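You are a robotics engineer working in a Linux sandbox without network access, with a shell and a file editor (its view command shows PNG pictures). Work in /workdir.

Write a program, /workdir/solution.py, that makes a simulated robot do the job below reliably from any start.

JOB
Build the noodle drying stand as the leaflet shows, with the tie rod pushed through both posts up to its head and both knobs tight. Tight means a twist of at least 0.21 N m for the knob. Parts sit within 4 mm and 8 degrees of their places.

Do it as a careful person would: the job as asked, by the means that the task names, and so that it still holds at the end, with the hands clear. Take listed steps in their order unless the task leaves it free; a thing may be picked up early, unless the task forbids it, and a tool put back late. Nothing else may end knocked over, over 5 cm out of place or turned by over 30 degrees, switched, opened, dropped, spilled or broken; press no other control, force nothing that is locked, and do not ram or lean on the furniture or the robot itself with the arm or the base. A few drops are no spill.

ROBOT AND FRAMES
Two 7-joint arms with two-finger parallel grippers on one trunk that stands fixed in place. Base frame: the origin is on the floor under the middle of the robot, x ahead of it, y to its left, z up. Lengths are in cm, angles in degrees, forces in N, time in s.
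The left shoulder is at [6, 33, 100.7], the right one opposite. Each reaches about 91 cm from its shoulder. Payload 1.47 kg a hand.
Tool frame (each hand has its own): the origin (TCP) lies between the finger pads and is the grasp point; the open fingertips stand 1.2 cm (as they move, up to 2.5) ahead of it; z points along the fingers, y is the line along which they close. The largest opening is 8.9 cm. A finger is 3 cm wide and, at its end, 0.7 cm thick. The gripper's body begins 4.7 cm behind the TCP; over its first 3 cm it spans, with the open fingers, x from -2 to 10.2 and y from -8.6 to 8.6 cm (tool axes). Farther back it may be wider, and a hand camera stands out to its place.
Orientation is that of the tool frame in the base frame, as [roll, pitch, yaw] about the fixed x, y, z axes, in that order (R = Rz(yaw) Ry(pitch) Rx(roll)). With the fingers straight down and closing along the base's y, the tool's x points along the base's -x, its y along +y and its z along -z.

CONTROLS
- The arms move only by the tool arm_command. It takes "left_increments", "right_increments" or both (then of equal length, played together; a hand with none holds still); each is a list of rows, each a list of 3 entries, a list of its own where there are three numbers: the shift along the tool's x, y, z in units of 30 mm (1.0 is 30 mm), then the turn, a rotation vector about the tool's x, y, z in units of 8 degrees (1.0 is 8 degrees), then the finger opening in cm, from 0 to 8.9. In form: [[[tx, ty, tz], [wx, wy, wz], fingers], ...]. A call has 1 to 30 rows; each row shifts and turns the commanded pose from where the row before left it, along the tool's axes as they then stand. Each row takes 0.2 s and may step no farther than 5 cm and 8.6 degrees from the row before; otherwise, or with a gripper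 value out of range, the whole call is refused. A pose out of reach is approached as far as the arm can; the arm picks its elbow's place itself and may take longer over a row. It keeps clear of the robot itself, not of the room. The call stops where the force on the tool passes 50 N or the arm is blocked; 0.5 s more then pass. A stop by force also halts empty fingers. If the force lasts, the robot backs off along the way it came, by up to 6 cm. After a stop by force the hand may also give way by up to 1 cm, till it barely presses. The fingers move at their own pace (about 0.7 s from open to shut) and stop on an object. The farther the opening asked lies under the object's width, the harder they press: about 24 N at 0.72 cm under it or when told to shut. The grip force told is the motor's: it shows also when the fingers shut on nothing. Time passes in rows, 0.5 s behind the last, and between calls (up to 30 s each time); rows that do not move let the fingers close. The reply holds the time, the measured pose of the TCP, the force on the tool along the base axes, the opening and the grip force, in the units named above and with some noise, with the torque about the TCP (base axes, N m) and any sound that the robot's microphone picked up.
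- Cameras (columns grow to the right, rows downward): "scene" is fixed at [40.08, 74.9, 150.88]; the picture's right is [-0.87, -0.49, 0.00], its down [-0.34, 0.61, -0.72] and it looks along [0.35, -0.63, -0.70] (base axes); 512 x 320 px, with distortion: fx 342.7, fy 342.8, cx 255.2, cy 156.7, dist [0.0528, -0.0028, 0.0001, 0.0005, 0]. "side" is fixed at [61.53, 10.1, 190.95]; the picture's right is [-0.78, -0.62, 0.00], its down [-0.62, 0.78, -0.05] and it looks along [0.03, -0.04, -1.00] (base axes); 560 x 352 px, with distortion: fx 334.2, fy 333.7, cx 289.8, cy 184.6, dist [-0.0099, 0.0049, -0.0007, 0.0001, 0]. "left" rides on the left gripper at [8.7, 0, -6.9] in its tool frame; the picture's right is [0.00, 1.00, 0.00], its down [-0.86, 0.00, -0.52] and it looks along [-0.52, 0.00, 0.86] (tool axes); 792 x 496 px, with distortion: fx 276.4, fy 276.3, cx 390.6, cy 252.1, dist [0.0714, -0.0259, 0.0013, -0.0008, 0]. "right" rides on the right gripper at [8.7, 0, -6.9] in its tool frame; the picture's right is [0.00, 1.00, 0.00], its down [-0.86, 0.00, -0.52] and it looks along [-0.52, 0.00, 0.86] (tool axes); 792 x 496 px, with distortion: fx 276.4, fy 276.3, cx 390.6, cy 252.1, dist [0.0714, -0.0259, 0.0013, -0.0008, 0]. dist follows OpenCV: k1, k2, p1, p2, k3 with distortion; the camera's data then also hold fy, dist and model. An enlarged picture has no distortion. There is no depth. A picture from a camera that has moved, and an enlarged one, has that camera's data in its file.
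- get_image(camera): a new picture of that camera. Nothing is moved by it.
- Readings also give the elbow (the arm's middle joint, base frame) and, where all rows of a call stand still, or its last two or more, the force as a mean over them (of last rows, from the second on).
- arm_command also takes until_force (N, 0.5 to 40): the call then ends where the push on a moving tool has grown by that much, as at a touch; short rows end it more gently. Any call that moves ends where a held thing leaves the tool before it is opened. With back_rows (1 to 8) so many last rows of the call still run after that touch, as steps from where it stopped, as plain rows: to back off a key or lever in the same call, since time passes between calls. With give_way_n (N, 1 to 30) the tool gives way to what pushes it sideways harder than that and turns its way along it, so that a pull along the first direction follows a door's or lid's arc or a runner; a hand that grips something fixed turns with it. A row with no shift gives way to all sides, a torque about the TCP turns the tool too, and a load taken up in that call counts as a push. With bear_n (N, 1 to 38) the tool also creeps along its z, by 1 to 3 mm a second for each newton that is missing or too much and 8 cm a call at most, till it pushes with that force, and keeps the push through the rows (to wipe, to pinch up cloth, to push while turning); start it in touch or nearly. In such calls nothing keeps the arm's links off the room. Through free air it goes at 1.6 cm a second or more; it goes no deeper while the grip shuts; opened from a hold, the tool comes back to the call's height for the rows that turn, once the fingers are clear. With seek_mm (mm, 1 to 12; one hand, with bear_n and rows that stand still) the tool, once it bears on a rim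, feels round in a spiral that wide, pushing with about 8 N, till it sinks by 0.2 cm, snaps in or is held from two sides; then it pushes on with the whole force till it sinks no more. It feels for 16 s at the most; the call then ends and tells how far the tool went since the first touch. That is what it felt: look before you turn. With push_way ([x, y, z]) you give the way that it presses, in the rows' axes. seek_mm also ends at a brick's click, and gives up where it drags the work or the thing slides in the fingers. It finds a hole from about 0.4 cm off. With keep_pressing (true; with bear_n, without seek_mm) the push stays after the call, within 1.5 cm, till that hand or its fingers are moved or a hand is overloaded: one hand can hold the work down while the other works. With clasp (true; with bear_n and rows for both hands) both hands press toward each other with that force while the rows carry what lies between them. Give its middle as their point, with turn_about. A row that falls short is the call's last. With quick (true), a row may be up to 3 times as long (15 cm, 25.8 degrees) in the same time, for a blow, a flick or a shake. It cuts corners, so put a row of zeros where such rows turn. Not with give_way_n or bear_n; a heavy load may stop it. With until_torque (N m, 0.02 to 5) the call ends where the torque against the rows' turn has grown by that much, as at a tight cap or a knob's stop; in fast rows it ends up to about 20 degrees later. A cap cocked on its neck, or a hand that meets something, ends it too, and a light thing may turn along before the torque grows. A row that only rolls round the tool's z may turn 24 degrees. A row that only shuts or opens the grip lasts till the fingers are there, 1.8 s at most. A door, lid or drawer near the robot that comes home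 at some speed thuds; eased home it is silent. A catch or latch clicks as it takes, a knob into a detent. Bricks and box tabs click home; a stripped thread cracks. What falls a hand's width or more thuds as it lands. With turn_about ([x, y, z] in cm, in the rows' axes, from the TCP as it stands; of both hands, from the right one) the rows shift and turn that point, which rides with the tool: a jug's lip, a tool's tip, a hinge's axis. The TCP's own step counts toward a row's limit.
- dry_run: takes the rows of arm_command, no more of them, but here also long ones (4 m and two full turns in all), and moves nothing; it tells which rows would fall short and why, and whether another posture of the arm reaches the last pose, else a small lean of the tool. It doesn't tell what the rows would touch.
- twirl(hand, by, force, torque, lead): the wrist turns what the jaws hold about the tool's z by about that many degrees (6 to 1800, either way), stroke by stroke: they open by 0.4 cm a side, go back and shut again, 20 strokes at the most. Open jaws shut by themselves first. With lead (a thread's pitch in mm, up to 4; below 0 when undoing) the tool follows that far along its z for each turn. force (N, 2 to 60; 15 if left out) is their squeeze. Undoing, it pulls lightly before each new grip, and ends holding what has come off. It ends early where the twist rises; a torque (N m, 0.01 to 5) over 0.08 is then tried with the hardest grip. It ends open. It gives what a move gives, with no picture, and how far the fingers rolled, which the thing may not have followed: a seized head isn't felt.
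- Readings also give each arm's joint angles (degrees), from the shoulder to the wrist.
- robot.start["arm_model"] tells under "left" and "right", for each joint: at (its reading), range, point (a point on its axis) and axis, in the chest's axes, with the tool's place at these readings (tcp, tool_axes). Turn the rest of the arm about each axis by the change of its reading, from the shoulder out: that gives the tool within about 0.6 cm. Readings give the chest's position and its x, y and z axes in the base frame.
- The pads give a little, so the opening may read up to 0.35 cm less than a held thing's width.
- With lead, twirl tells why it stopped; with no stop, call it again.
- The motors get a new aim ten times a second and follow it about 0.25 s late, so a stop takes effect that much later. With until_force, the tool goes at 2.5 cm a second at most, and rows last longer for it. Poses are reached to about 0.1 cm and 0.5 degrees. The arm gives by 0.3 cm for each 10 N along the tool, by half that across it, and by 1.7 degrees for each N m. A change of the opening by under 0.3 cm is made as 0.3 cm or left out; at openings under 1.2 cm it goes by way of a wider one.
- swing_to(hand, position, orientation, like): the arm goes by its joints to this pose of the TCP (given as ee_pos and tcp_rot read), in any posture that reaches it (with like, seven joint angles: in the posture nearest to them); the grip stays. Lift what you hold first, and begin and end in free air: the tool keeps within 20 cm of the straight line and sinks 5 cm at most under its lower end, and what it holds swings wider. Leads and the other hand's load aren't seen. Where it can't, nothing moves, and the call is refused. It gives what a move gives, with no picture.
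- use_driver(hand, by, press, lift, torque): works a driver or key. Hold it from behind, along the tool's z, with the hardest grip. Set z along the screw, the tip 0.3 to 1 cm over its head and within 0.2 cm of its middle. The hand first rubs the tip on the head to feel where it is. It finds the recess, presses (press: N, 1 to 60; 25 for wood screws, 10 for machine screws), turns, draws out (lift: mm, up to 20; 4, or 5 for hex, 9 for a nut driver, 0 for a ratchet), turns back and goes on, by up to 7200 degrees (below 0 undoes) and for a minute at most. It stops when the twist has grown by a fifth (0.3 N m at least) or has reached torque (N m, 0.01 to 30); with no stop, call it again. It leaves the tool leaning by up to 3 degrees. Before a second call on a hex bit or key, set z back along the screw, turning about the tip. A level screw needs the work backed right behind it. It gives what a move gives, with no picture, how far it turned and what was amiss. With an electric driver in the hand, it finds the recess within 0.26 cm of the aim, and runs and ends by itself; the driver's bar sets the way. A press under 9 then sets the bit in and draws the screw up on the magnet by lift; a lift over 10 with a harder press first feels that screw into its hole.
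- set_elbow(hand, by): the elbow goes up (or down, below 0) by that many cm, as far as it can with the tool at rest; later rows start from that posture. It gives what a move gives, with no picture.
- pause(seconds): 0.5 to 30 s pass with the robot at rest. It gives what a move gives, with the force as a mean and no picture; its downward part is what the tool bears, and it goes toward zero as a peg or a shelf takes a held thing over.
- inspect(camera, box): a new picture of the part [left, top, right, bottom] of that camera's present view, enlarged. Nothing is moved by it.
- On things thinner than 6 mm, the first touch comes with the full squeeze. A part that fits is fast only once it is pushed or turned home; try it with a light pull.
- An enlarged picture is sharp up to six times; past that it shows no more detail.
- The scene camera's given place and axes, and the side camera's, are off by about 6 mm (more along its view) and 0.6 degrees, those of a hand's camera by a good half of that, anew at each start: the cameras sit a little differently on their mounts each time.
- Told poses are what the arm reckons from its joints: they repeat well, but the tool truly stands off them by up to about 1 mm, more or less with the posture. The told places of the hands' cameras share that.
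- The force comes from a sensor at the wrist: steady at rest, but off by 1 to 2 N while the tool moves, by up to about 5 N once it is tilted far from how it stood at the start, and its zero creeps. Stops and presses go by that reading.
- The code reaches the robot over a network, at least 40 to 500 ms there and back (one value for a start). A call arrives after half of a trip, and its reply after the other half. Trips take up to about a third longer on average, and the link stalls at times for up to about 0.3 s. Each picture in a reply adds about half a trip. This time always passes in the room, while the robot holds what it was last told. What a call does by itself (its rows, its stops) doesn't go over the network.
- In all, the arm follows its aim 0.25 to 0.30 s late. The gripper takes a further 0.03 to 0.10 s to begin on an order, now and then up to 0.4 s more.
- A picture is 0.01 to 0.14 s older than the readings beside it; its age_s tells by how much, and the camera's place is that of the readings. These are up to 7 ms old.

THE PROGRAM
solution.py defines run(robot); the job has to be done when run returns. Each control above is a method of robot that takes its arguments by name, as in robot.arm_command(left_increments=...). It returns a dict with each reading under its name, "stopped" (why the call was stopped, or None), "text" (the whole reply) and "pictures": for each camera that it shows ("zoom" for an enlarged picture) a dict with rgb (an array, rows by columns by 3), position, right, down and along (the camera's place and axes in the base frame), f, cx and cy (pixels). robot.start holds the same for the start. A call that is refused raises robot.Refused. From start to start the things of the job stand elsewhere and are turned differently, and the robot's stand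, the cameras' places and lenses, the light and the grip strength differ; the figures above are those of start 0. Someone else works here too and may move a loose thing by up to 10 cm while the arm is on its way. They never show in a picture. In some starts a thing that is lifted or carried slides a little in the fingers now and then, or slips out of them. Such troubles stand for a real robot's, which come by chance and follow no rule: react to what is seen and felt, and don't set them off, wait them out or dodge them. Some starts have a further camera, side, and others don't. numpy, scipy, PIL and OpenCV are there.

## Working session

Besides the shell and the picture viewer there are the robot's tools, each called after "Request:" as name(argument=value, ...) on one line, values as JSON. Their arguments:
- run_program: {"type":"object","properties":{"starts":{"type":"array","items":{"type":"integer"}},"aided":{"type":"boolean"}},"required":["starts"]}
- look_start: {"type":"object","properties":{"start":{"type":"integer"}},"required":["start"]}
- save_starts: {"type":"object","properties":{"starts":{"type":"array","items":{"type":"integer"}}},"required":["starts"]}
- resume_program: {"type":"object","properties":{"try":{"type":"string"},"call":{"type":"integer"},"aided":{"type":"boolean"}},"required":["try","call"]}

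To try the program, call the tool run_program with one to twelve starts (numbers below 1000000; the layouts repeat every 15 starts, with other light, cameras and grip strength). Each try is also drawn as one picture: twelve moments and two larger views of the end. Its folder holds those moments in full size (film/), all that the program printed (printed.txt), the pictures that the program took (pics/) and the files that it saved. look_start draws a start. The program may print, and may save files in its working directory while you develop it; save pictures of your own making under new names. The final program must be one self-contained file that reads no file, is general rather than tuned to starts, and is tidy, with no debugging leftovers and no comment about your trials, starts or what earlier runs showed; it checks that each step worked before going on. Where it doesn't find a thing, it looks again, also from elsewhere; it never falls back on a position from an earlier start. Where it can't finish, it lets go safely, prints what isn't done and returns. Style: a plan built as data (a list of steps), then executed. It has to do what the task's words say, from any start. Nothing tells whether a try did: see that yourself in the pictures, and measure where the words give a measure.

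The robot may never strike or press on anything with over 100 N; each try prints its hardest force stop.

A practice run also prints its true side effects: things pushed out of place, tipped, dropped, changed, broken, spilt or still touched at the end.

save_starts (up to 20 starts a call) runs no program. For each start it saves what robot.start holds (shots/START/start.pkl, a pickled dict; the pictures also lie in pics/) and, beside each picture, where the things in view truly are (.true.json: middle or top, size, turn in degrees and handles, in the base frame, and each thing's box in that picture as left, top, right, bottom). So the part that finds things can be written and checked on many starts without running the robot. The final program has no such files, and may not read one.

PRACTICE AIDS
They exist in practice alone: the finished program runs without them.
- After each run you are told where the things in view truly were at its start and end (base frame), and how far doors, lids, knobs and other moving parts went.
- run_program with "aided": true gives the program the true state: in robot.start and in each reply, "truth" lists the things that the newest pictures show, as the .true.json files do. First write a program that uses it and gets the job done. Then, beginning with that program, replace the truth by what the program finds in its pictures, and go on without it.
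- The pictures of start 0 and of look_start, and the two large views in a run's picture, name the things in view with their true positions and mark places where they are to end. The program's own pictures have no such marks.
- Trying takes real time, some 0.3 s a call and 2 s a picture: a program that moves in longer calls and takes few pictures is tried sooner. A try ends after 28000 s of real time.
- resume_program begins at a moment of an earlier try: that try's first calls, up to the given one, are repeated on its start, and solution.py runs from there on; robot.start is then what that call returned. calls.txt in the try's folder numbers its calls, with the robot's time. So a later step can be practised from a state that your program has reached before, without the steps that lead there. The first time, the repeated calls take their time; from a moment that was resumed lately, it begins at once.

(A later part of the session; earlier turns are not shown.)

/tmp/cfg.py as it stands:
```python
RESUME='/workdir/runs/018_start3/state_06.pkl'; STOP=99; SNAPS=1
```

```bash
cd /workdir && ls && wc -l src/* && cat build.sh dbuild.sh && cat src/10_geom.py src/20_models.py
```

```text
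__pycache__
build.sh
dbuild.sh
dev
lay.py
pics
runs
shots
solution.py
src
start0
   90 src/10_geom.py
  178 src/20_models.py
  158 src/30_vision.py
  104 src/35_search.py
  135 src/40_motion.py
  189 src/50_job.py
  156 src/55_handling.py
  171 src/60_steps.py
   17 src/90_plan.py
 1198 total
#!/bin/bash
# usage: build.sh [extra dev files]  -> solution.py
cd /workdir; cat src/*.py "$@" > solution.py; python3 -m py_compile solution.py
#!/bin/bash
# usage: dbuild.sh [state file to resume or -] [stop step] [snaps 0/1] [extra file]
cd /workdir; R=None; [ -n "$1" ] && [ "$1" != "-" ] && R="'/workdir/$1'"
echo "RESUME=$R; STOP=${2:-99}; SNAPS=${3:-1}" > /tmp/cfg.py
./build.sh /tmp/cfg.py dev/hooks.py dev/devrun.py $4
"""Builds the noodle drying stand: pan, posts, tie rod, notched bars, knobs and drying rods.

Lengths are in cm, angles in degrees. A pose is a 4 x 4 matrix. The parts are found and measured
in the hand cameras' pictures by fitting models of their edges; every joint is made by feel.
"""
import functools
import itertools

import cv2
import numpy as np
from scipy.linalg import block_diag
from scipy.spatial.transform import Rotation

X, Y, Z = np.eye(3)


class Trouble(Exception):
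    """A step did not go as planned; it may be tried again."""


# ---------------------------------------------------------------- geometry

def unit(v):
    return np.asarray(v, float) / np.linalg.norm(v)


def rot(axis, degrees):
    return Rotation.from_rotvec(unit(axis) * degrees, degrees=True).as_matrix()


def rotvec(R):
    return Rotation.from_matrix(R[:3, :3]).as_rotvec(degrees=True)


def pose(p=(0, 0, 0), R=np.eye(3)):
    T = np.eye(4)
    T[:3, :3], T[:3, 3] = R, p
    return T


def twist(d):
    """The pose that shifts by d[:3] and turns by the rotation vector d[3:]."""
    return pose(d[:3], Rotation.from_rotvec(d[3:], degrees=True).as_matrix())


def untwist(T):
    return np.concatenate([T[:3, 3], rotvec(T)])


def inv(T):
    return pose(-T[:3, :3].T @ T[:3, 3], T[:3, :3].T)


def apply(T, points):
    return np.asarray(points, float) @ T[:3, :3].T + T[:3, 3]


def shifted(T, by):
    return pose(by) @ T


def between(a, b, share):
    """The pose that far along the straight way from a to b."""
    return pose(a[:3, 3] + share * (b[:3, 3] - a[:3, 3]),
                a[:3, :3] @ Rotation.from_rotvec(share * rotvec(inv(a) @ b), degrees=True).as_matrix())


def about(point, R):
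    """The motion that turns by R about the point."""
    return pose(point - R @ point, R)


def apart(a, b):
    """The angle between two orientations."""
    return np.linalg.norm(rotvec(a[:3, :3].T @ b[:3, :3]))


def heading(v):
    return np.degrees(np.arctan2(v[1], v[0]))


def angle_between(a, b):
    return np.degrees(np.arccos(np.clip(unit(a) @ unit(b), -1, 1)))


def turn_onto(a, b):
    """The smallest rotation that takes direction a to direction b."""
    axis = np.cross(a, b)
    return np.eye(3) if np.linalg.norm(axis) < 1e-9 else rot(axis, angle_between(a, b))


# ---------------------------------------------------------------- the kit

class Shape:
    """A solid made of boxes (x0, x1, y0, y1, z0, z1) and of cylinders (radius, z0, z1) round z."""

    def __init__(self, boxes=(), cylinders=(), spacing=0.3, shiny=False, trusted=None):
        b = np.array(boxes, float).reshape(-1, 3, 2)
        self.low, self.high = b.min(2), b.max(2)
        self.cylinders, self.spacing, self.shiny, self.trusted = list(cylinders), spacing, shiny, trusted
        self.bounds = np.vstack([self.low, self.high] + [[(-r, -r, z0), (r, r, z1)] for r, z0, z1 in cylinders])
        self.creases = self._creases()
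        self.points = np.vstack([self.creases[:, :3]] + [
            [[radius * x, radius * y, z] for z in self._steps(z0, z1) for x, y in ((1, 0), (0, 1), (-1, 0), (0, -1))]
            for radius, z0, z1 in self.cylinders])

    def contains(self, P, grow=0.0):
        inside = ((P > self.bounds.min(0) - grow) & (P < self.bounds.max(0) + grow)).all(1)
        if inside.any():
            P = P[inside]
            found = ((P[:, None] > self.low - grow) & (P[:, None] < self.high + grow)).all(2).any(1)
            for radius, z0, z1 in self.cylinders:
                found |= (np.hypot(P[:, 0], P[:, 1]) < radius + grow) & (P[:, 2] > z0 - grow) & (P[:, 2] < z1 + grow)
            inside[inside] = found
        return inside

    def _steps(self, a, b):
        n = max(1, int(abs(b - a) / self.spacing))
        return a + (b - a) * (np.arange(n) + 0.5) / n

    def _creases(self):
        """Rows of point, tangent, the two faces' normals, and 1 for an outer edge or 0 for an inner."""
        rows, axes = [np.zeros((0, 13))], np.eye(3)
        for low, high in zip(self.low, self.high):
            for k, si, sj in np.ndindex(3, 2, 2):
                i, j = (k + 1) % 3, (k + 2) % 3
                along = self._steps(low[k], high[k])
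                P = np.zeros((len(along), 3))
                P[:, k], P[:, i], P[:, j] = along, (low, high)[si][i], (low, high)[sj][j]
                a, b = axes[i] * (2 * si - 1), axes[j] * (2 * sj - 1)
                on_a, on_b, across = (self.contains(P + 0.005 * d) for d in (a - b, b - a, a + b))
                for keep, n1, n2, outer in ((~on_a & ~on_b & ~across, a, b, 1),
                                            (on_b & across & ~on_a, a, -b, 0),
                                            (on_a & across & ~on_b, -a, b, 0)):
                    rows.append(np.c_[P[keep], np.tile(np.r_[axes[k], n1, n2, outer], (keep.sum(), 1))])
        for radius, z0, z1 in self.cylinders:
            t = self._steps(0, 2 * np.pi * radius) / radius
            out, one = np.c_[np.cos(t), np.sin(t), 0 * t], np.ones((len(t), 1))
            for z, face in ((z0, -Z), (z1, Z)):
                if not any(r > radius and a - 0.01 < z < b + 0.01 for r, a, b in self.cylinders):
                    rows.append(np.c_[out * radius + z * Z, np.cross(Z, out), out, one * face, one])
        return np.vstack(rows)

    def outline(self, eye):
        """Points and tangents of the edges that face the eye, and each one's outward direction
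        (zero where the edge is no silhouette)."""
        c = self.creases
        sight = eye - c[:, :3]
        sight /= np.linalg.norm(sight, axis=1, keepdims=True)
        facing = np.sort(np.c_[(sight * c[:, 6:9]).sum(1), (sight * c[:, 9:12]).sum(1)], axis=1)
        outer = c[:, 12] > 0
        rim = outer & (facing[:, 0] <= 0) & (facing[:, 1] > 0)
        keep = rim | (facing[:, 0] > np.where(outer, 0.2, 0.0))
        rows = [np.c_[c[:, :6], (c[:, 6:9] + c[:, 9:12]) * rim[:, None]][keep]]
        distance = np.hypot(eye[0], eye[1])
        for radius, z0, z1 in self.cylinders:
            for side in (-1, 1) if distance > 1.5 * radius else ():
                t = np.arctan2(eye[1], eye[0]) + side * np.arccos(radius / distance)
                out, z = np.array([np.cos(t), np.sin(t), 0]), self._steps(z0, z1)
                rows.append(np.c_[out * radius + z[:, None] * Z, np.tile(np.r_[Z, out], (len(z), 1))])
        rows = np.vstack(rows)
        if self.trusted:
            rows = rows[self.trusted(rows[:, :3]) & rows[:, 6:].any(1)]
        return rows[:, :3], rows[:, 3:6], rows[:, 6:]

    def hides(self, eye, P, grow):
        """Whether the solid, grown by that much, lies between the eye and each point."""
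        d = P - eye
        d[np.abs(d) < 1e-9] = 1e-9
        t0, t1 = (self.low - grow - eye) / d[:, None], (self.high + grow - eye) / d[:, None]
        enter, leave = np.minimum(t0, t1).max(2), np.maximum(t0, t1).min(2)
        hidden = (np.maximum(enter, 0) < np.minimum(leave, 1)).any(1)
        for radius, z0, z1 in self.cylinders:
            a, b = (d[:, :2] ** 2).sum(1), d[:, :2] @ eye[:2]
            root = np.sqrt(np.maximum(b * b - a * (eye[:2] @ eye[:2] - (radius + grow) ** 2), 0))
            ends = np.sort(np.c_[z0 - grow - eye[2], z1 + grow - eye[2]] / d[:, 2:], axis=1)
            hidden |= (np.maximum((-b - root) / a, ends[:, 0]).clip(0)
                       < np.minimum((-b + root) / a, ends[:, 1]).clip(None, 1))
        return hidden


def mirrored(boxes, axis):
    """The boxes and their mirror images across the plane normal to that axis."""
    sign = np.ones(6)
    sign[2 * axis:2 * axis + 2] = -1
    return list(boxes) + [tuple(sign * b) for b in boxes]


# Board: origin in the middle of its top, y along it.
BOARD_THICK, SOCKET_Y, SOCKET_DEPTH, SOCKET, CLEAT_HIGH = 2.84, 12.98, 1.92, 1.165, 0.58
BOARD = Shape(mirrored([(SOCKET, 7.48, -15.98, 15.98, -2.7, 0), (5.18, 5.73, -2.98, 2.98, 0, CLEAT_HIGH)], 0)
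              + mirrored([(-SOCKET, SOCKET, SOCKET_Y + SOCKET, 15.98, -2.7, 0),
                          (1.02, 3.98, 9.69, 10.23, 0, CLEAT_HIGH), (-3.98, -1.02, 9.69, 10.23, 0, CLEAT_HIGH)], 1)
              + [(-SOCKET, SOCKET, SOCKET - SOCKET_Y, SOCKET_Y - SOCKET, -2.7, 0)], spacing=0.4)

# Pan: origin under the middle of its floor, y along it. Only the straight parts of its rim are matched.
PAN_X, PAN_Y, PAN_HIGH, PAN_WALL = 5.03, 9.52, 2.15, 0.12
PAN = Shape(mirrored([(PAN_X - PAN_WALL, PAN_X, 1.2 - PAN_Y, PAN_Y - 1.2, 0, PAN_HIGH)], 0)
            + mirrored([(1.2 - PAN_X, PAN_X - 1.2, PAN_Y - PAN_WALL, PAN_Y, 0, PAN_HIGH)], 1)
            + [(PAN_WALL - PAN_X, PAN_X - PAN_WALL, PAN_WALL - PAN_Y, PAN_Y - PAN_WALL, 0, PAN_HIGH - 0.3)], shiny=True,
            trusted=lambda P: (P[:, 2] > PAN_HIGH - 0.01) & (np.abs(P[:, :2]) > [PAN_X - 0.01, PAN_Y - 0.01]).any(1))

# Post: origin in the middle of its foot, z toward the stud, y along the cross hole.
POST_HALF, HOLE_Z, HOLE, SHOULDER_Z, TENON_Z, STUD_Z = 1.095, 9.48, 0.675, 18.97, 20.66, 22.37
POST = Shape(mirrored([(HOLE, POST_HALF, -POST_HALF, POST_HALF, HOLE_Z - HOLE, HOLE_Z + HOLE)], 0)
             + [(-0.9, 0.9, -0.9, 0.9, 0, 0.19),
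                (-POST_HALF, POST_HALF, -POST_HALF, POST_HALF, 0.19, HOLE_Z - HOLE),
                (-POST_HALF, POST_HALF, -POST_HALF, POST_HALF, HOLE_Z + HOLE, SHOULDER_Z),
                (-0.595, 0.595, -0.595, 0.595, SHOULDER_Z, TENON_Z)], [(0.28, TENON_Z, STUD_Z)], spacing=0.25)

# Notched bar: origin in the middle of its underside, x along it.
BAR_LONG, BAR_HALF, BAR_HIGH, NOTCH_FLOOR, MORTISE, NOTCHES = 22.76, 1.195, 1.98, 0.98, 0.64, (3.6, 6.6, 9.6)
BAR = Shape(mirrored([(x0, x1, -BAR_HALF, BAR_HALF, z0, z1) for x0, x1, z0, z1 in (
    (MORTISE, BAR_LONG / 2, 0, NOTCH_FLOOR), (MORTISE, 2.9, NOTCH_FLOOR, BAR_HIGH),
    (4.3, 5.9, NOTCH_FLOOR, 1.75), (4.44, 5.76, 1.75, BAR_HIGH),
    (7.3, 8.9, NOTCH_FLOOR, 1.75), (7.44, 8.76, 1.75, BAR_HIGH),
    (10.3, BAR_LONG / 2, NOTCH_FLOOR, 1.75), (10.44, BAR_LONG / 2, 1.75, BAR_HIGH))], 0)
    + mirrored([(-MORTISE, MORTISE, MORTISE, BAR_HALF, 0, BAR_HIGH)], 1), spacing=0.25)

# Tie rod: origin under its head, z toward the tip.
TIE_LONG, TIE_RADIUS, HEAD_LONG, HEAD_RADIUS = 29.15, 0.595, 1.97, 1.085
TIE = Shape(cylinders=[(HEAD_RADIUS, -HEAD_LONG, 0), (TIE_RADIUS, 0, TIE_LONG - 0.25),
                       (0.42, TIE_LONG - 0.25, TIE_LONG)], spacing=0.25, shiny=True)

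# Knob: origin in the middle of its underside.
KNOB_HIGH, KNOB_RADIUS, NECK_HIGH = 2.2, 1.48, 0.8
KNOB = Shape(cylinders=[(1.03, 0, NECK_HIGH), (KNOB_RADIUS, NECK_HIGH, 1.97), (1.27, 1.97, KNOB_HIGH)], spacing=0.15)

# Drying rod: origin in its middle, z along it.
ROD_LONG, ROD_RADIUS = 31.9, 0.597
ROD = Shape(cylinders=[(ROD_RADIUS, -ROD_LONG / 2, ROD_LONG / 2)], spacing=0.25)


def fingertip(gap):
    """How far the fingertips stand ahead of the TCP: they swing on 5.5 cm links."""
    return np.sqrt(5.5 ** 2 - (gap / 2 - 0.9) ** 2) - 3.0


@functools.lru_cache(None)
def gripper(gap):
    """Boxes round the fingers, their links, the gripper's body and the wrist, in the tool frame."""
    tip, y = fingertip(gap), gap / 2
    return Shape(mirrored([(-1.5, 1.5, y, y + 0.7, tip - 2, tip), (-1.5, 1.5, y, y + 1.3, -6, tip - 0.9),
                           (-1.6, 1.6, y, y + 2.2, -6, tip - 4.2), (-1.2, 1.2, y, y + 3.5, -6, tip - 5.2),
                           (-1.2, 1.2, y, y + 4.8, -9.3, tip - 6.2)], 1)
                 + [(-2.6, 2.6, -5, 5, -8, -4.7), (-3.7, 3.7, -5.1, 5.1, -16.5, -8),
                    (-5.9, -3, -2.5, 2.5, -12.8, -8.2), (-4.3, 4.3, -5.3, 5.3, -29, -16.5)], spacing=1.0)


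CAMERA = Shape([(7, 10.7, -1.4, 1.4, -10.5, -6.6), (3.5, 8, -0.7, 0.7, -13.6, -9)], spacing=1.0)
EYE = np.array([8.7, 0, -6.9])


def touch(a, T_a, b, T_b, margin):
    """Whether two shapes at these poses come nearer to each other than the margin."""
    T = inv(T_a) @ T_b
    return a.contains(apply(T, b.points), margin).any() or b.contains(apply(inv(T), a.points), margin).any()


class Part:
    """A thing and its pose: in the base frame, or in the tool frame of the hand that holds it."""

    def __init__(self, name, shape, T):
        self.name, self.shape, self.T, self.hand, self.gap = name, shape, T, None, None

    def pose_in(self, view):
        return view.tools[self.hand.side] @ self.T if self.hand else self.T
```

```bash
cd /workdir && cat src/30_vision.py src/35_search.py
```

```text
# ---------------------------------------------------------------- pictures

WOOD_WARMTH, TABLE_WARMTH = 0.65, -0.4      # log(red / blue); metal has none


class Mount:
    """How a hand camera truly sits, relative to its told pose, and its colour cast."""

    def __init__(self):
        self.T, self.margin, self.cast = np.eye(4), 0.6, 0.0


class View:
    """One picture with its camera, and where both grippers were when it was taken."""

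    def __init__(self, picture, mount, tools, gaps):
        self.rgb = np.asarray(picture["rgb"], np.float32)
        axes = Rotation.from_matrix(np.c_[picture["right"], picture["down"], picture["along"]])
        self.told, self.mount = pose(picture["position"], axes.as_matrix()), mount
        self.T = np.eye(4)
        self.focal = np.array([picture["f"], picture.get("fy", picture["f"])])
        self.centre = np.array([picture["cx"], picture["cy"]])
        self.dist = list(picture.get("dist", [0] * 5))
        self.tools, self.grippers = tools, {side: gripper(round(gap, 1)) for side, gap in gaps.items()}
        self.size = np.array(self.rgb.shape[1::-1])
        grey = self.rgb.mean(2, keepdims=True)
        self.contrast = {shiny: cv2.GaussianBlur(light * grey + hue * (self.rgb - grey), (0, 0), 0.6)
                         for shiny, light, hue in ((False, 1.0, 1.5), (True, 0.3, 2.5))}
        smooth = cv2.GaussianBlur(self.rgb, (0, 0), 0.8) + 4
        self.warmth = np.log(smooth[..., 0] / smooth[..., 2])

    @property
    def camera(self):
        return self.told @ self.mount.T @ self.T

    def pixels(self, C):
        """Pixels of points given in the camera's frame; far outside the picture if not in view."""
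        depth = np.maximum(C[..., 2], 1e-3)
        x, y = (C[..., 0] / depth).clip(-9, 9), (C[..., 1] / depth).clip(-9, 9)
        k1, k2, p1, p2, k3 = self.dist
        r2 = x * x + y * y
        gain = 1 + r2 * (k1 + r2 * (k2 + r2 * k3))
        uv = np.stack([x * gain + 2 * p1 * x * y + p2 * (r2 + 2 * x * x),
                       y * gain + 2 * p2 * x * y + p1 * (r2 + 2 * y * y)], -1) * self.focal + self.centre
        return np.where((r2 < 2.4)[..., None], uv, -1e3)

    def project(self, P):
        return self.pixels(apply(inv(self.camera), P))

    def shows(self, P, others=(), border=4):
        """Which points lie in the picture, hidden neither by a gripper nor by one of the other parts."""
        uv, eye = self.project(P), self.camera[:3, 3]
        seen = ((uv > border) & (uv < self.size - 1 - border)).all(1)
        solids = [(self.tools[side], shape, self.mount.margin) for side, shape in self.grippers.items()]
        solids += [(part.pose_in(self), part.shape, -0.03) for part in others]
        for T, shape, grow in solids:
            if seen.any():
                seen[seen] = ~shape.hides(apply(inv(T), eye), apply(inv(T), P[seen]), grow)
        return seen

    def sample(self, image, uv):
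        uv = uv.astype(np.float32)
        return cv2.remap(image, uv[..., 0], uv[..., 1], cv2.INTER_CUBIC, borderMode=cv2.BORDER_REPLICATE)


class Edges:
    """The visible edge points of a part in a view, each matched to a colour step in the picture."""

    def __init__(self, view, part, scene, reach):
        self.view, self.part = view, part
        T = part.pose_in(view)
        P, tangent, outward = part.shape.outline(apply(inv(T), view.camera[:3, 3]))
        seen = view.shows(apply(T, P), [p for p in scene if p is not part] + [part])
        P, tangent, outward = P[seen], tangent[seen], outward[seen]
        uv = view.project(apply(T, P))
        along = (view.project(apply(T, P + 0.01 * tangent)) - uv) / 0.01
        length = np.linalg.norm(along, axis=1)
        long_enough = length * part.shape.spacing > 0.6
        self.P, uv, outward = P[long_enough], uv[long_enough], outward[long_enough]
        along = along[long_enough] / length[long_enough, None]
        self.normal = along[:, ::-1] * [1, -1]
        self.weight = np.minimum(length[long_enough] * part.shape.spacing / 3, 1)
        self.target, self.found = uv, np.zeros(len(uv), bool)
        if len(uv):
            side = np.sign(((view.project(apply(T, self.P + 0.01 * outward)) - uv) * self.normal).sum(1).round(6))
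            self._match(uv, along, side, reach)

    def _match(self, uv, along, side, reach):
        steps = np.arange(-reach - 1.5, reach + 1.6, 0.5)
        line = uv[:, None] + steps[:, None] * self.normal[:, None]
        image = self.view.contrast[self.part.shape.shiny]
        profile = sum(self.view.sample(image, line + k * along[:, None]) for k in (-1, 0, 1)) / 3
        slope = np.linalg.norm(profile[:, 2:] - profile[:, :-2], axis=2)
        before, here, after = slope[:, :-2], slope[:, 1:-1], slope[:, 2:]
        offsets = steps[2:-2]
        merit = np.where((here >= before) & (here > after), here, 0) * np.exp(-(offsets / reach) ** 2)
        inside = self.view.sample(self.view.warmth, line[:, 2:-2] - 2 * (side[:, None] * self.normal)[:, None])
        inside -= self.view.mount.cast
        merit *= (side[:, None] == 0) | ((inside > TABLE_WARMTH / 2)
                                         & ((inside < WOOD_WARMTH / 2) | (not self.part.shape.shiny)))
        rows, best = np.arange(len(uv)), merit.argmax(1)
        a, b, c = before[rows, best], here[rows, best], after[rows, best]
        offset = offsets[best] + 0.25 * (a - c) / np.minimum(a - 2 * b + c, -1e-6)
        self.found = (merit[rows, best] > 0) & (b > 4)
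        self.target = uv + np.where(self.found, offset, 0)[:, None] * self.normal
        self.weight = self.weight * self.found * np.minimum(b / 15, 1)

    def linearise(self):
        """Each point's distance from its match in pixels, and how that changes with the part's
        and with the camera's twist."""
        T = inv(self.view.camera) @ self.part.pose_in(self.view)
        C = apply(T, self.P)
        uv = self.view.pixels(C)
        g = np.stack([((self.view.pixels(C + 1e-4 * e) - uv) * self.normal).sum(1) / 1e-4 for e in (X, Y, Z)], 1)
        g, per_degree = g.clip(-1e3, 1e3), np.pi / 180
        by_part = np.c_[g @ T[:3, :3], np.cross(self.P, g @ T[:3, :3]) * per_degree]
        return ((uv - self.target) * self.normal).sum(1), by_part, -np.c_[g, np.cross(C, g) * per_degree]

    def hits(self):
        return self.found & (np.abs(self.linearise()[0]) < 1.0)


def doubt(shift, turn, frame=np.eye(4)):
    """The weight matrix for a pose that is uncertain by so much along and about the axes of that frame."""
    R, p = inv(frame)[:3, :3], inv(frame)[:3, 3]
    to_frame = np.block([[R, np.radians(np.cross(p, R.T).T)], [np.zeros((3, 3)), R]])
    spreads = np.maximum(np.r_[shift * np.ones(3), turn * np.ones(3)], 1e-3)
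    return to_frame.T @ np.diag(spreads ** -2.0) @ to_frame


def fit(pairs, unknowns, scene, reaches=(6, 4, 2.5, 2)):
    """Adjusts the unknowns until the parts' edges lie on those in the pictures.

    pairs are (view, part). unknowns maps a part, mount or view to the doubt about its pose.
    Returns the share of edge points that match, and their number.
    """
    slot = {thing: slice(6 * i, 6 * i + 6) for i, thing in enumerate(unknowns)}
    first = {thing: thing.T.copy() for thing in unknowns}
    prior = block_diag(*unknowns.values())
    for reach in reaches:
        matched = [Edges(view, part, scene, reach) for view, part in pairs]
        for cutoff in (1.5 * reach, reach, 0.7 * reach, 0.7 * reach):
            H, b = prior.copy(), -prior @ np.concatenate([untwist(inv(first[thing]) @ thing.T) for thing in unknowns])
            for edges in matched:
                r, by_part, by_camera = edges.linearise()
                J = np.zeros((len(r), len(b)))
                for thing, block in ((edges.part, by_part), (edges.view, by_camera), (edges.view.mount, by_camera)):
                    if thing in slot:
                        J[:, slot[thing]] = block
                w = edges.weight * np.maximum(1 - (r / cutoff) ** 2, 0) ** 2
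                H += J.T @ (J * w[:, None])
                b -= J.T @ (r * w)
            step = np.linalg.solve(H, b)
            for thing in unknowns:
                thing.T = thing.T @ twist(step[slot[thing]])
    hits = np.concatenate([edges.hits() for edges in matched])
    return hits.sum() / max(len(hits), 1), int(hits.sum())

# ---------------------------------------------------------------- finding parts

AREA, CELL = np.array([[51.0, -66.0], [100.0, 66.0]]), 0.25
ON_ITS_SIDE = rot(Y, 90)


class Kind:
    """How a kind of part looks from above, and the poses in which it can lie (its length along x)."""

    def __init__(self, name, shape, colour, length, width, height, rests):
        self.name, self.shape, self.colour, self.rests = name, shape, colour, rests
        self.length, self.width, self.height = length, width, height

    def doubt(self, T):
        """Rods lie in holders, so that their height and slope are open too."""
        lift, tilt = (0.15, 0.5) if self.shape in (TIE, ROD) else (0.05, 0)
        return doubt([1, 1, lift], [tilt, tilt, 3], pose(R=T[:3, :3].T))


def both_ways(rests):
    return [pose(R=rot(Z, turn)) @ T for T in rests for turn in (0, 180)]


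KINDS = {kind.name: kind for kind in (
    Kind("board", BOARD, "wood", 32, 15, BOARD_THICK, [pose(BOARD_THICK * Z, rot(Z, 90))]),
    Kind("pan", PAN, "metal", 19, 10, 1.5, [pose(R=rot(Z, 90))]),
    Kind("post", POST, "wood", 19.6, 2.3, 2.0,
         both_ways([pose([-9.8, 0, POST_HALF], ON_ITS_SIDE @ rot(Z, roll)) for roll in (0, 90)])),
    Kind("tie rod", TIE, "metal", 29, 1.2, 1.8, both_ways([pose([-TIE_LONG / 2, 0, 1.8], ON_ITS_SIDE)])),
    Kind("bar", BAR, "dark", BAR_LONG, 2.5, 1.5, [pose()]),
    Kind("knob", KNOB, "red", 2.7, 2.7, 1.6, [pose()]),
    Kind("rod", ROD, "wood", ROD_LONG, 1.2, 1.8, [pose(1.8 * Z, ON_ITS_SIDE)]))}


def colour_map(views, colour, height, standing):
    """How far each cell of the table, at that height, has the colour; and which cells are seen."""
    cells = np.stack(np.meshgrid(*(np.arange(a, b, CELL) for a, b in AREA.T), [height], indexing="ij"), -1)[:, :, 0]
    total, weight = np.zeros(cells.shape[:2]), np.zeros(cells.shape[:2])
    for view in views:
        coarse = cells[::3, ::3]
        seen = view.shows(coarse.reshape(-1, 3), standing).reshape(coarse.shape[:2])
        seen = np.kron(seen, np.ones((3, 3), bool))[:len(cells), :cells.shape[1]]
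        if seen.sum() < 100:
            continue
        c = np.log(view.sample(view.rgb, view.project(cells)).clip(0) + 4)
        c = np.stack([c[..., 0] - c[..., 2], c[..., 0] - c[..., 1], c.mean(2)], -1)
        table = c[seen][c[seen][:, 0] < np.percentile(c[seen][:, 0], 40)]
        warm, red, bright = np.moveaxis(c - np.median(table, axis=0), -1, 0)
        margins = {"wood": (warm - 0.6, bright + 0.2, 0.72 - red), "dark": (warm - 0.45, -0.05 - bright, 0.85 - red),
                   "red": (red - 0.72,), "metal": (warm - 0.2, 0.65 - warm, bright + 0.2)}[colour]
        sight = view.camera[:3, 3] - cells
        steep = seen * (sight[..., 2] / np.linalg.norm(sight, axis=2)) ** 12
        total += steep * (0.5 + 5 * np.min(margins, axis=0)).clip(0, 1)
        weight += steep
    return (total / np.maximum(weight, 1e-12)).astype(np.float32), weight > 0


def patches(kind, views, table, standing, most):
    """Poses on the table of the best patches that have the kind's colour and outline."""
    shade, seen = colour_map(views, kind.colour, table + kind.height, standing)
    n = int((np.hypot(kind.length, kind.width) / 2 + 2) / CELL)
    u, v = np.mgrid[-n:n + 1, -n:n + 1] * CELL
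    yaws, scores = np.arange(-90, 90, 2 if kind.length > 5 else 90), []
    for c, s in zip(np.cos(np.radians(yaws)), np.sin(np.radians(yaws))):
        end, side = np.abs(u * c + v * s) - kind.length / 2, np.abs(v * c - u * s) - kind.width / 2
        inside, flanks, ends = (end < 0) & (side < 0), (end < 0) & (side > 0.3) & (side < 1.3), \
            (side < 0) & (end > 0.3) & (end < 1.8)
        kernel = inside / inside.sum() - 0.8 * flanks / flanks.sum() - 0.2 * ends / ends.sum()
        scores.append(cv2.filter2D(np.where(seen, shade, 0.25).astype(np.float32), -1, kernel.astype(np.float32),
                                   borderType=cv2.BORDER_CONSTANT))
    best, yaw = np.max(scores, axis=0), yaws[np.argmax(scores, axis=0)]
    x, y = np.indices(best.shape) * CELL + AREA[0][:, None, None]
    found = []
    while len(found) < most and best.max() > 0.4:
        at = np.unravel_index(best.argmax(), best.shape)
        T = pose([x[at], y[at], table], rot(Z, yaw[at]))
        u, v = ((x - x[at]) * T[0, k] + (y - y[at]) * T[1, k] for k in (0, 1))
        best[(np.abs(u) < kind.length * 0.8) & (np.abs(v) < kind.width / 2 + 1)] = 0
        found.append(T)
    return found


def best_fit(part, guesses, doubt_at, views, scene, reaches=(6, 4, 2.5, 2)):
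    """Fits the part from each guessed pose and keeps the best. Returns the share and number of matches."""
    results = []
    for guess in guesses:
        part.T = guess
        share, count = fit([(view, part) for view in views], {part: doubt_at(guess)}, scene, reaches)
        results.append((share * count / (count + 20), share, count, part.T))
    _, share, count, part.T = max(results, key=lambda result: result[0])
    return share, count


def find(kind, views, table, scene, most):
    """Parts of that kind that lie on the table, the surest first, each with its share of matching edges."""
    found = []
    for patch in patches(kind, views, table, scene, most + 2):
        part = Part(kind.name, kind.shape, patch)
        share, count = best_fit(part, [patch @ rest for rest in kind.rests], kind.doubt, views, scene)
        if share > 0.5 and count > 40:
            found.append((share, part))
    return sorted(found, key=lambda item: -item[0])
```

```bash
cd /workdir && cat src/40_motion.py src/50_job.py
```

```text
# ---------------------------------------------------------------- the arms

def facing(yaw, lean=0.0):
    """Tool orientation: fingers down, camera toward yaw, then the fingers leant that way too."""
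    return rot(Z, yaw) @ rot(Y, -lean) @ np.diag([1.0, -1.0, -1.0])


class Hand:
    """One arm with its gripper and camera."""

    def __init__(self, rig, side):
        self.rig, self.side, self.sign = rig, side, 1 if side == "left" else -1
        self.mount, self.opening, self.load, self.trail = Mount(), 8.9, None, []
        model = rig.robot.start["arm_model"][side]
        joints, tool_z = np.array(model["point"]), np.array(model["tool_axes"][2])
        self.shoulder = joints[0] + rig.robot.start["chest position"]
        self.arm_length = np.linalg.norm(joints[3] - joints[0]) + np.linalg.norm(joints[4] - joints[3])
        wrist = model["tcp"] - joints[4]
        self.hand_length, self.wrist_offset = wrist @ tool_z, np.linalg.norm(np.cross(wrist, tool_z))

    def read(self, reply):
        R = Rotation.from_euler("xyz", reply[self.side + "_tcp_rot"], degrees=True).as_matrix()
        self.T = pose(reply[self.side + "_ee_pos"], R)
        self.force, self.torque, self.joints = (np.array(reply[self.side + key], float)
                                                for key in ("_ft_force", "_wrist_torque", "_joint angles"))
        self.gap = reply[self.side + "_finger_gap"]

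    def reaches(self, T, spare=1.0):
        """Whether the arm has that much length to spare at the pose, with the wrist not wound up."""
        d = T[:3, 3] - self.hand_length * T[:3, 2] - self.shoulder
        length = np.hypot(d @ T[:3, 2], np.linalg.norm(np.cross(d, T[:3, 2])) - self.wrist_offset)
        return length < self.arm_length - spare and apart(T, facing(heading(d), 45)) < 140

    def miss(self, goal):
        return np.linalg.norm(self.T[:3, 3] - goal[:3, 3])

    def rows(self, goals, step, turn):
        rows, here = [], self.command
        for goal in goals:
            shift, spin = goal[:3, 3] - here[:3, 3], rotvec(inv(here) @ goal)
            n = int(max(np.linalg.norm(shift) / step, np.linalg.norm(spin) / turn)) + 1
            rows += [[(shift @ between(here, goal, i / n)[:3, :3] / n / 3).tolist(), (spin / n / 8).tolist(),
                      self.opening] for i in range(n)]
            here = goal
        return rows

    def arrive(self, goal):
        """Reckons the commanded pose: the servo's small errors are averaged, larger ones made up for at once."""
        near = self.miss(goal) < 0.2 and apart(self.T, goal) < 1
        self.command = between(goal, self.T, 0.25) if near else self.T

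    def play(self, rows, **options):
        """Runs the rows; returns why they were stopped, if they were."""
        way = [self.command]
        for shift, spin, _ in rows:
            way.append(way[-1] @ twist(np.r_[np.multiply(shift, 3), np.multiply(spin, 8)]))
        stopped = self.rig.call("arm_command", **{self.side + "_increments": rows}, **options)["stopped"]
        if stopped:
            way = [between(a, b, share) for a, b in zip(way, way[1:]) for share in np.linspace(0, 1, 9)]
        self.arrive(min(way, key=lambda T: self.miss(T) + apart(self.T, T) / 10) if stopped else way[-1])
        if self.load and ("left the tool" in (stopped or "") or self.gap < self.load.gap - 0.25):
            raise Trouble(f"the {self.load.name} slipped out of the fingers")
        return stopped

    def go(self, *goals, step=4.0, turn=8.0, within=0.4):
        """Moves straight through the poses; any stop on the way is trouble."""
        for _ in range(3):
            rows = self.rows(goals, step, turn)
            for first in range(0, len(rows), 30):
                stopped = self.play(rows[first:first + 30])
                if stopped:
                    raise Trouble(f"the {self.side} hand was stopped: {stopped}")
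            goals = goals[-1:]
            if not within < self.miss(goals[0]) < 3:
                break
        if self.miss(goals[0]) > 1.0:
            raise Trouble(f"the {self.side} hand could not get to {goals[0][:3, 3].round(1)}")

    def feel(self, goal, force, step=0.25):
        """Moves slowly toward the pose until the push has grown by that force; tells whether it did."""
        step = max(step, self.miss(goal) / 28)
        return bool(self.play(self.rows([goal], step, 2.0), until_force=force))

    def still(self, rows=1):
        return [[[0, 0, 0], [0, 0, 0], self.opening]] * rows

    def grip(self, opening):
        self.opening = float(np.clip(opening, 0, 8.9))
        self.play(self.still())

    def swing(self, goal):
        """Goes by the joints to a pose in free air, with the elbow up and every joint far from its ends."""
        like = [-self.sign * heading(goal[:3, 3] - self.shoulder), 10, 0, 100, 0, 60, 0]
        try:
            self.rig.call("swing_to", hand=self.side, position=goal[:3, 3].tolist(), like=like,
                          orientation=Rotation.from_matrix(goal[:3, :3]).as_euler("xyz", degrees=True).tolist())
            self.arrive(goal)
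        except Trouble:
            self.go(goal)


class Rig:
    """The robot's two hands, kept up to date with every reply."""

    def __init__(self, robot):
        self.robot = robot
        self.left, self.right = self.hands = [Hand(self, side) for side in ("left", "right")]
        for hand in self.hands:
            hand.read(robot.start)
            hand.command = hand.T

    def call(self, name, **arguments):
        try:
            reply = getattr(self.robot, name)(**arguments)
        except self.robot.Refused as refusal:
            raise Trouble(f"{name} was refused: {refusal}")
        if "left_ee_pos" in reply:
            for hand in self.hands:
                hand.read(reply)
        return reply

    def view(self, hand, picture):
        return View(picture, hand.mount, {h.side: h.T for h in self.hands}, {h.side: h.gap for h in self.hands})

    def look(self, hand):
        return self.view(hand, self.call("get_image", camera=hand.side)["pictures"][hand.side])

    def zoom(self, hand, view, point, times):
        """An enlarged picture round the point; view is the hand's picture from where it stands."""
        half = view.size / times / 2
        middle = view.project(point).clip(half, view.size - half)
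        box = np.r_[middle - half, middle + half].astype(int).tolist()
        return self.view(hand, self.call("inspect", camera=hand.side, box=box)["pictures"]["zoom"])


# ---------------------------------------------------------------- the workplace

TABLE_GUESS, FREE_AIR, BACK_OF_TABLE = 74.0, 34.0, 96.0
KIT = {"pan": 1, "post": 2, "tie rod": 1, "bar": 2, "knob": 2, "rod": 6}
VIEW_DOUBT = doubt(0.05, 0.06)


def home(hand):
    return pose([42, hand.sign * 38, 110], facing(0, 20))


def overview(hand, y):
    return pose([63, hand.sign * y, 108], facing(0, 28))


class Workplace:
    """The robot, and what is known of the board, the parts built onto it and those still loose."""

    def __init__(self, robot):
        self.rig = Rig(robot)
        self.left, self.right = self.rig.hands
        self.table, self.board, self.built, self.loose = TABLE_GUESS, None, {}, []

    def other(self, hand):
        return self.left if hand is self.right else self.right

    @property
    def stand(self):
        return ([self.board] if self.board else []) + list(self.built.values())

    @property
    def scene(self):
        return self.stand + self.loose + [hand.load for hand in self.rig.hands if hand.load]

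    def on_board(self, x, y, z, R=np.eye(3)):
        return self.board.T @ pose([x, y, z], R)

    # -- getting about

    def free(self, hand, T, margin, gap=None, ignore=(), floor=None, other_at=None):
        """Whether the hand can stand at the pose, with what it holds, and keep the margin from all else."""
        if not hand.reaches(T):
            return False
        movers = [(gripper(round(gap or max(hand.gap, hand.opening), 1)), T), (CAMERA, T)]
        if hand.load and hand.load not in ignore:
            movers.append((hand.load.shape, T @ hand.load.T))
        other = self.other(hand)
        others = [(part.shape, part.T, margin) for part in self.stand + self.loose if part not in ignore]
        for there in other_at or [other.T]:
            others += [(gripper(round(other.gap, 1)), there, 2.5), (CAMERA, there, 2.5)]
        for shape, here in movers:
            P = apply(here, shape.points)
            if P[:, 2].min() < self.table + (margin if floor is None else floor) or P[:, 0].max() > BACK_OF_TABLE:
                return False
            if any(touch(shape, here, *thing) for thing in others):
                return False
        return True

    def free_way(self, hand, poses, margin, **options):
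        for a, b in zip(poses, poses[1:]):
            n = int(max(np.linalg.norm(a[:3, 3] - b[:3, 3]) / 1.5, apart(a, b) / 5)) + 1
            if not all(self.free(hand, between(a, b, i / n), margin, **options) for i in range(n, 0, -1)):
                return False
        return True

    def move(self, hand, goal):
        """Takes the hand to the pose by the lowest way that is clear: up, across and down."""
        start = hand.T
        if self.free_way(hand, [start, goal], 1.0, floor=3):
            return hand.go(goal)
        sidesteps = [np.zeros(3), -5 * X, 6 * hand.sign * Y, -11 * X, 12 * hand.sign * Y - 5 * X]

        def legs(T, height):
            ways = [[T, shifted(T, aside), shifted(T, aside + max(height - T[2, 3], 0) * Z)] for aside in sidesteps]
            return [way for way in ways if self.free_way(hand, way, 0.3)]

        for height in np.arange(min(start[2, 3], goal[2, 3]), self.table + 42, 4.0):
            for up, down in itertools.product(legs(start, height), legs(goal, height)):
                if self.free_way(hand, [up[-1], down[-1]], 1.0, floor=3):
                    return hand.go(*up[1:], *down[::-1])
        raise Trouble(f"the {hand.side} hand has no clear way to {goal[:3, 3].round(1)}")

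    def overhead(self, hand, T):
        """The pose raised into free air, and drawn back as far as the arm's reach asks."""
        T = shifted(T, max(self.table + FREE_AIR - T[2, 3], 0) * Z)
        for _ in range(15):
            if not hand.reaches(T, 3):
                T = shifted(T, 2 * unit((hand.shoulder - T[:3, 3]) * [1, 1, 0]))
        return T

    def travel(self, hand, goal):
        """Takes an empty hand to the pose through the free air, where the arm regains its plain posture."""
        if hand.T[2, 3] < self.table + FREE_AIR - 1 and hand.T[0, 3] > AREA[0, 0] - 2:
            self.move(hand, self.overhead(hand, hand.T))
        hand.swing(self.overhead(hand, goal))
        if np.linalg.norm(hand.T[:3, 3] - goal[:3, 3]) > 0.5:
            self.move(hand, goal)

    def withdraw(self, *hands):
        for hand in hands or self.rig.hands:
            if np.linalg.norm(hand.T[:3, 3] - home(hand)[:3, 3]) > 1:
                self.travel(hand, home(hand))

    def watch(self, hand, point, azimuth, elevation, other_at=None):
        """Sets an empty hand where its camera sees the point from about that way."""
        for distance, rise, turn in itertools.product((22, 28, 34), (0, 10, 20), (0, 20 * hand.sign)):
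            R = facing(azimuth + turn + 180, 106 - elevation - rise)
            eye = point + distance * rot(Z, azimuth + turn) @ rot(Y, -elevation - rise) @ X
            T = pose(eye - R @ EYE, R)
            if np.linalg.norm(hand.T[:3, 3] - T[:3, 3]) < 2 and apart(hand.T, T) < 5:
                return
            if hand.reaches(T, 3) and self.free(hand, T, 2.0, floor=4, other_at=other_at):
                return self.travel(hand, T)
        raise Trouble(f"there is no room for the {hand.side} hand to watch from")

    # -- looking

    def survey(self):
        """Finds the board, calibrates both hand cameras on it, and finds the loose parts."""
        self.withdraw()
        wide, close = [], []
        for hand in self.rig.hands:
            for y in (33, 8):
                hand.swing(overview(hand, y))
                wide.append(self.rig.look(hand))
            if self.board is None:
                self.find_board(wide)
            close.append(wide[-1])
            for offset, R in (([-7, hand.sign * 5, 15], facing(-hand.sign * 80)),
                              ([5, hand.sign * 3, 12], facing(0, 44)),
                              ([-4, hand.sign * 13, 13], facing(hand.sign * 85))):
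                hand.go(pose(self.board.T[:3, 3] + offset, R))
                close.append(self.rig.look(hand))
            self.withdraw(hand)
        unknowns = {self.board: doubt(1, [0, 0, 3]), **{hand.mount: doubt(0.4, 0.4) for hand in self.rig.hands}}
        pairs = [(view, self.board) for view in close]
        fit(pairs, unknowns, [], (12, 8, 6, 4))
        share, _ = fit(pairs, {**unknowns, **{view: 3 * VIEW_DOUBT for view in close}}, [], (4, 2.5, 2))
        if share < 0.75:
            self.board = None
            raise Trouble("the pictures of the board do not agree")
        self.table = self.board.T[2, 3] - BOARD_THICK
        top = apply(self.board.T, [[x, y, 0] for x in (-4, 0, 4) for y in range(-8, 9, 2)])
        for view in close[2::4]:
            view.mount.cast = np.median(view.sample(view.warmth, view.project(top)[None])) - WOOD_WARMTH
            view.mount.margin = 0.15
        note("cal", share, [(untwist(h.mount.T), h.mount.cast) for h in self.rig.hands], untwist(self.board.T))
        for name in KIT:
            self.take_stock(name, wide)

    def find_board(self, views):
        found = find(KINDS["board"], views, self.table, [], 1)
        if not found:
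            raise Trouble("the board is not in sight")
        self.board = found[0][1]
        if self.board.T[0, 0] < 0:
            self.board.T = self.board.T @ pose(R=rot(Z, 180))

    def take_stock(self, name, views):
        """Notes anew where the loose parts of that kind lie."""
        self.loose = [part for part in self.loose if part.name != name]
        wanted = KIT[name] - sum(part.name == name for part in self.scene)
        self.loose += [part for _, part in find(KINDS[name], views, self.table, self.stand, wanted)[:wanted]]

    def follow_stand(self, views):
        """Measures the board anew, as the first view shows it, and moves along what is built on it."""
        before = self.board.T.copy()
        unknowns = {self.board: doubt([0.3, 0.3, 0.05], [0, 0, 0.5]), **{view: VIEW_DOUBT for view in views[1:]}}
        share, count = fit([(view, self.board) for view in views], unknowns, self.scene)
        note("board", share, count, untwist(inv(before) @ self.board.T))
        if share < 0.6 and count > 20:
            self.board.T = before
            raise Trouble("the board is no longer where it was")
        for part in self.built.values():
            part.T = self.board.T @ inv(before) @ part.T

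    def measure(self, part, views, doubt_at, nudges=(), enough=0.6):
        """Fits a part to the views; if that is poor, also from its pose nudged in those ways."""
        before = part.T
        share, count = best_fit(part, [before], doubt_at, views, self.scene, (7, 4, 2.5, 2))
        if share < 0.85 and len(nudges):
            guesses = [part.T] + [nudge @ before for nudge in nudges]
            share, count = best_fit(part, guesses, doubt_at, views, self.scene, (7, 4, 2.5, 2))
        note("measure", part, share, count, views, self.scene, untwist(inv(before) @ part.T))
        if share < enough or count < 30:
            part.T = before
            raise Trouble(f"the {part.name} is not seen where it should be")
```

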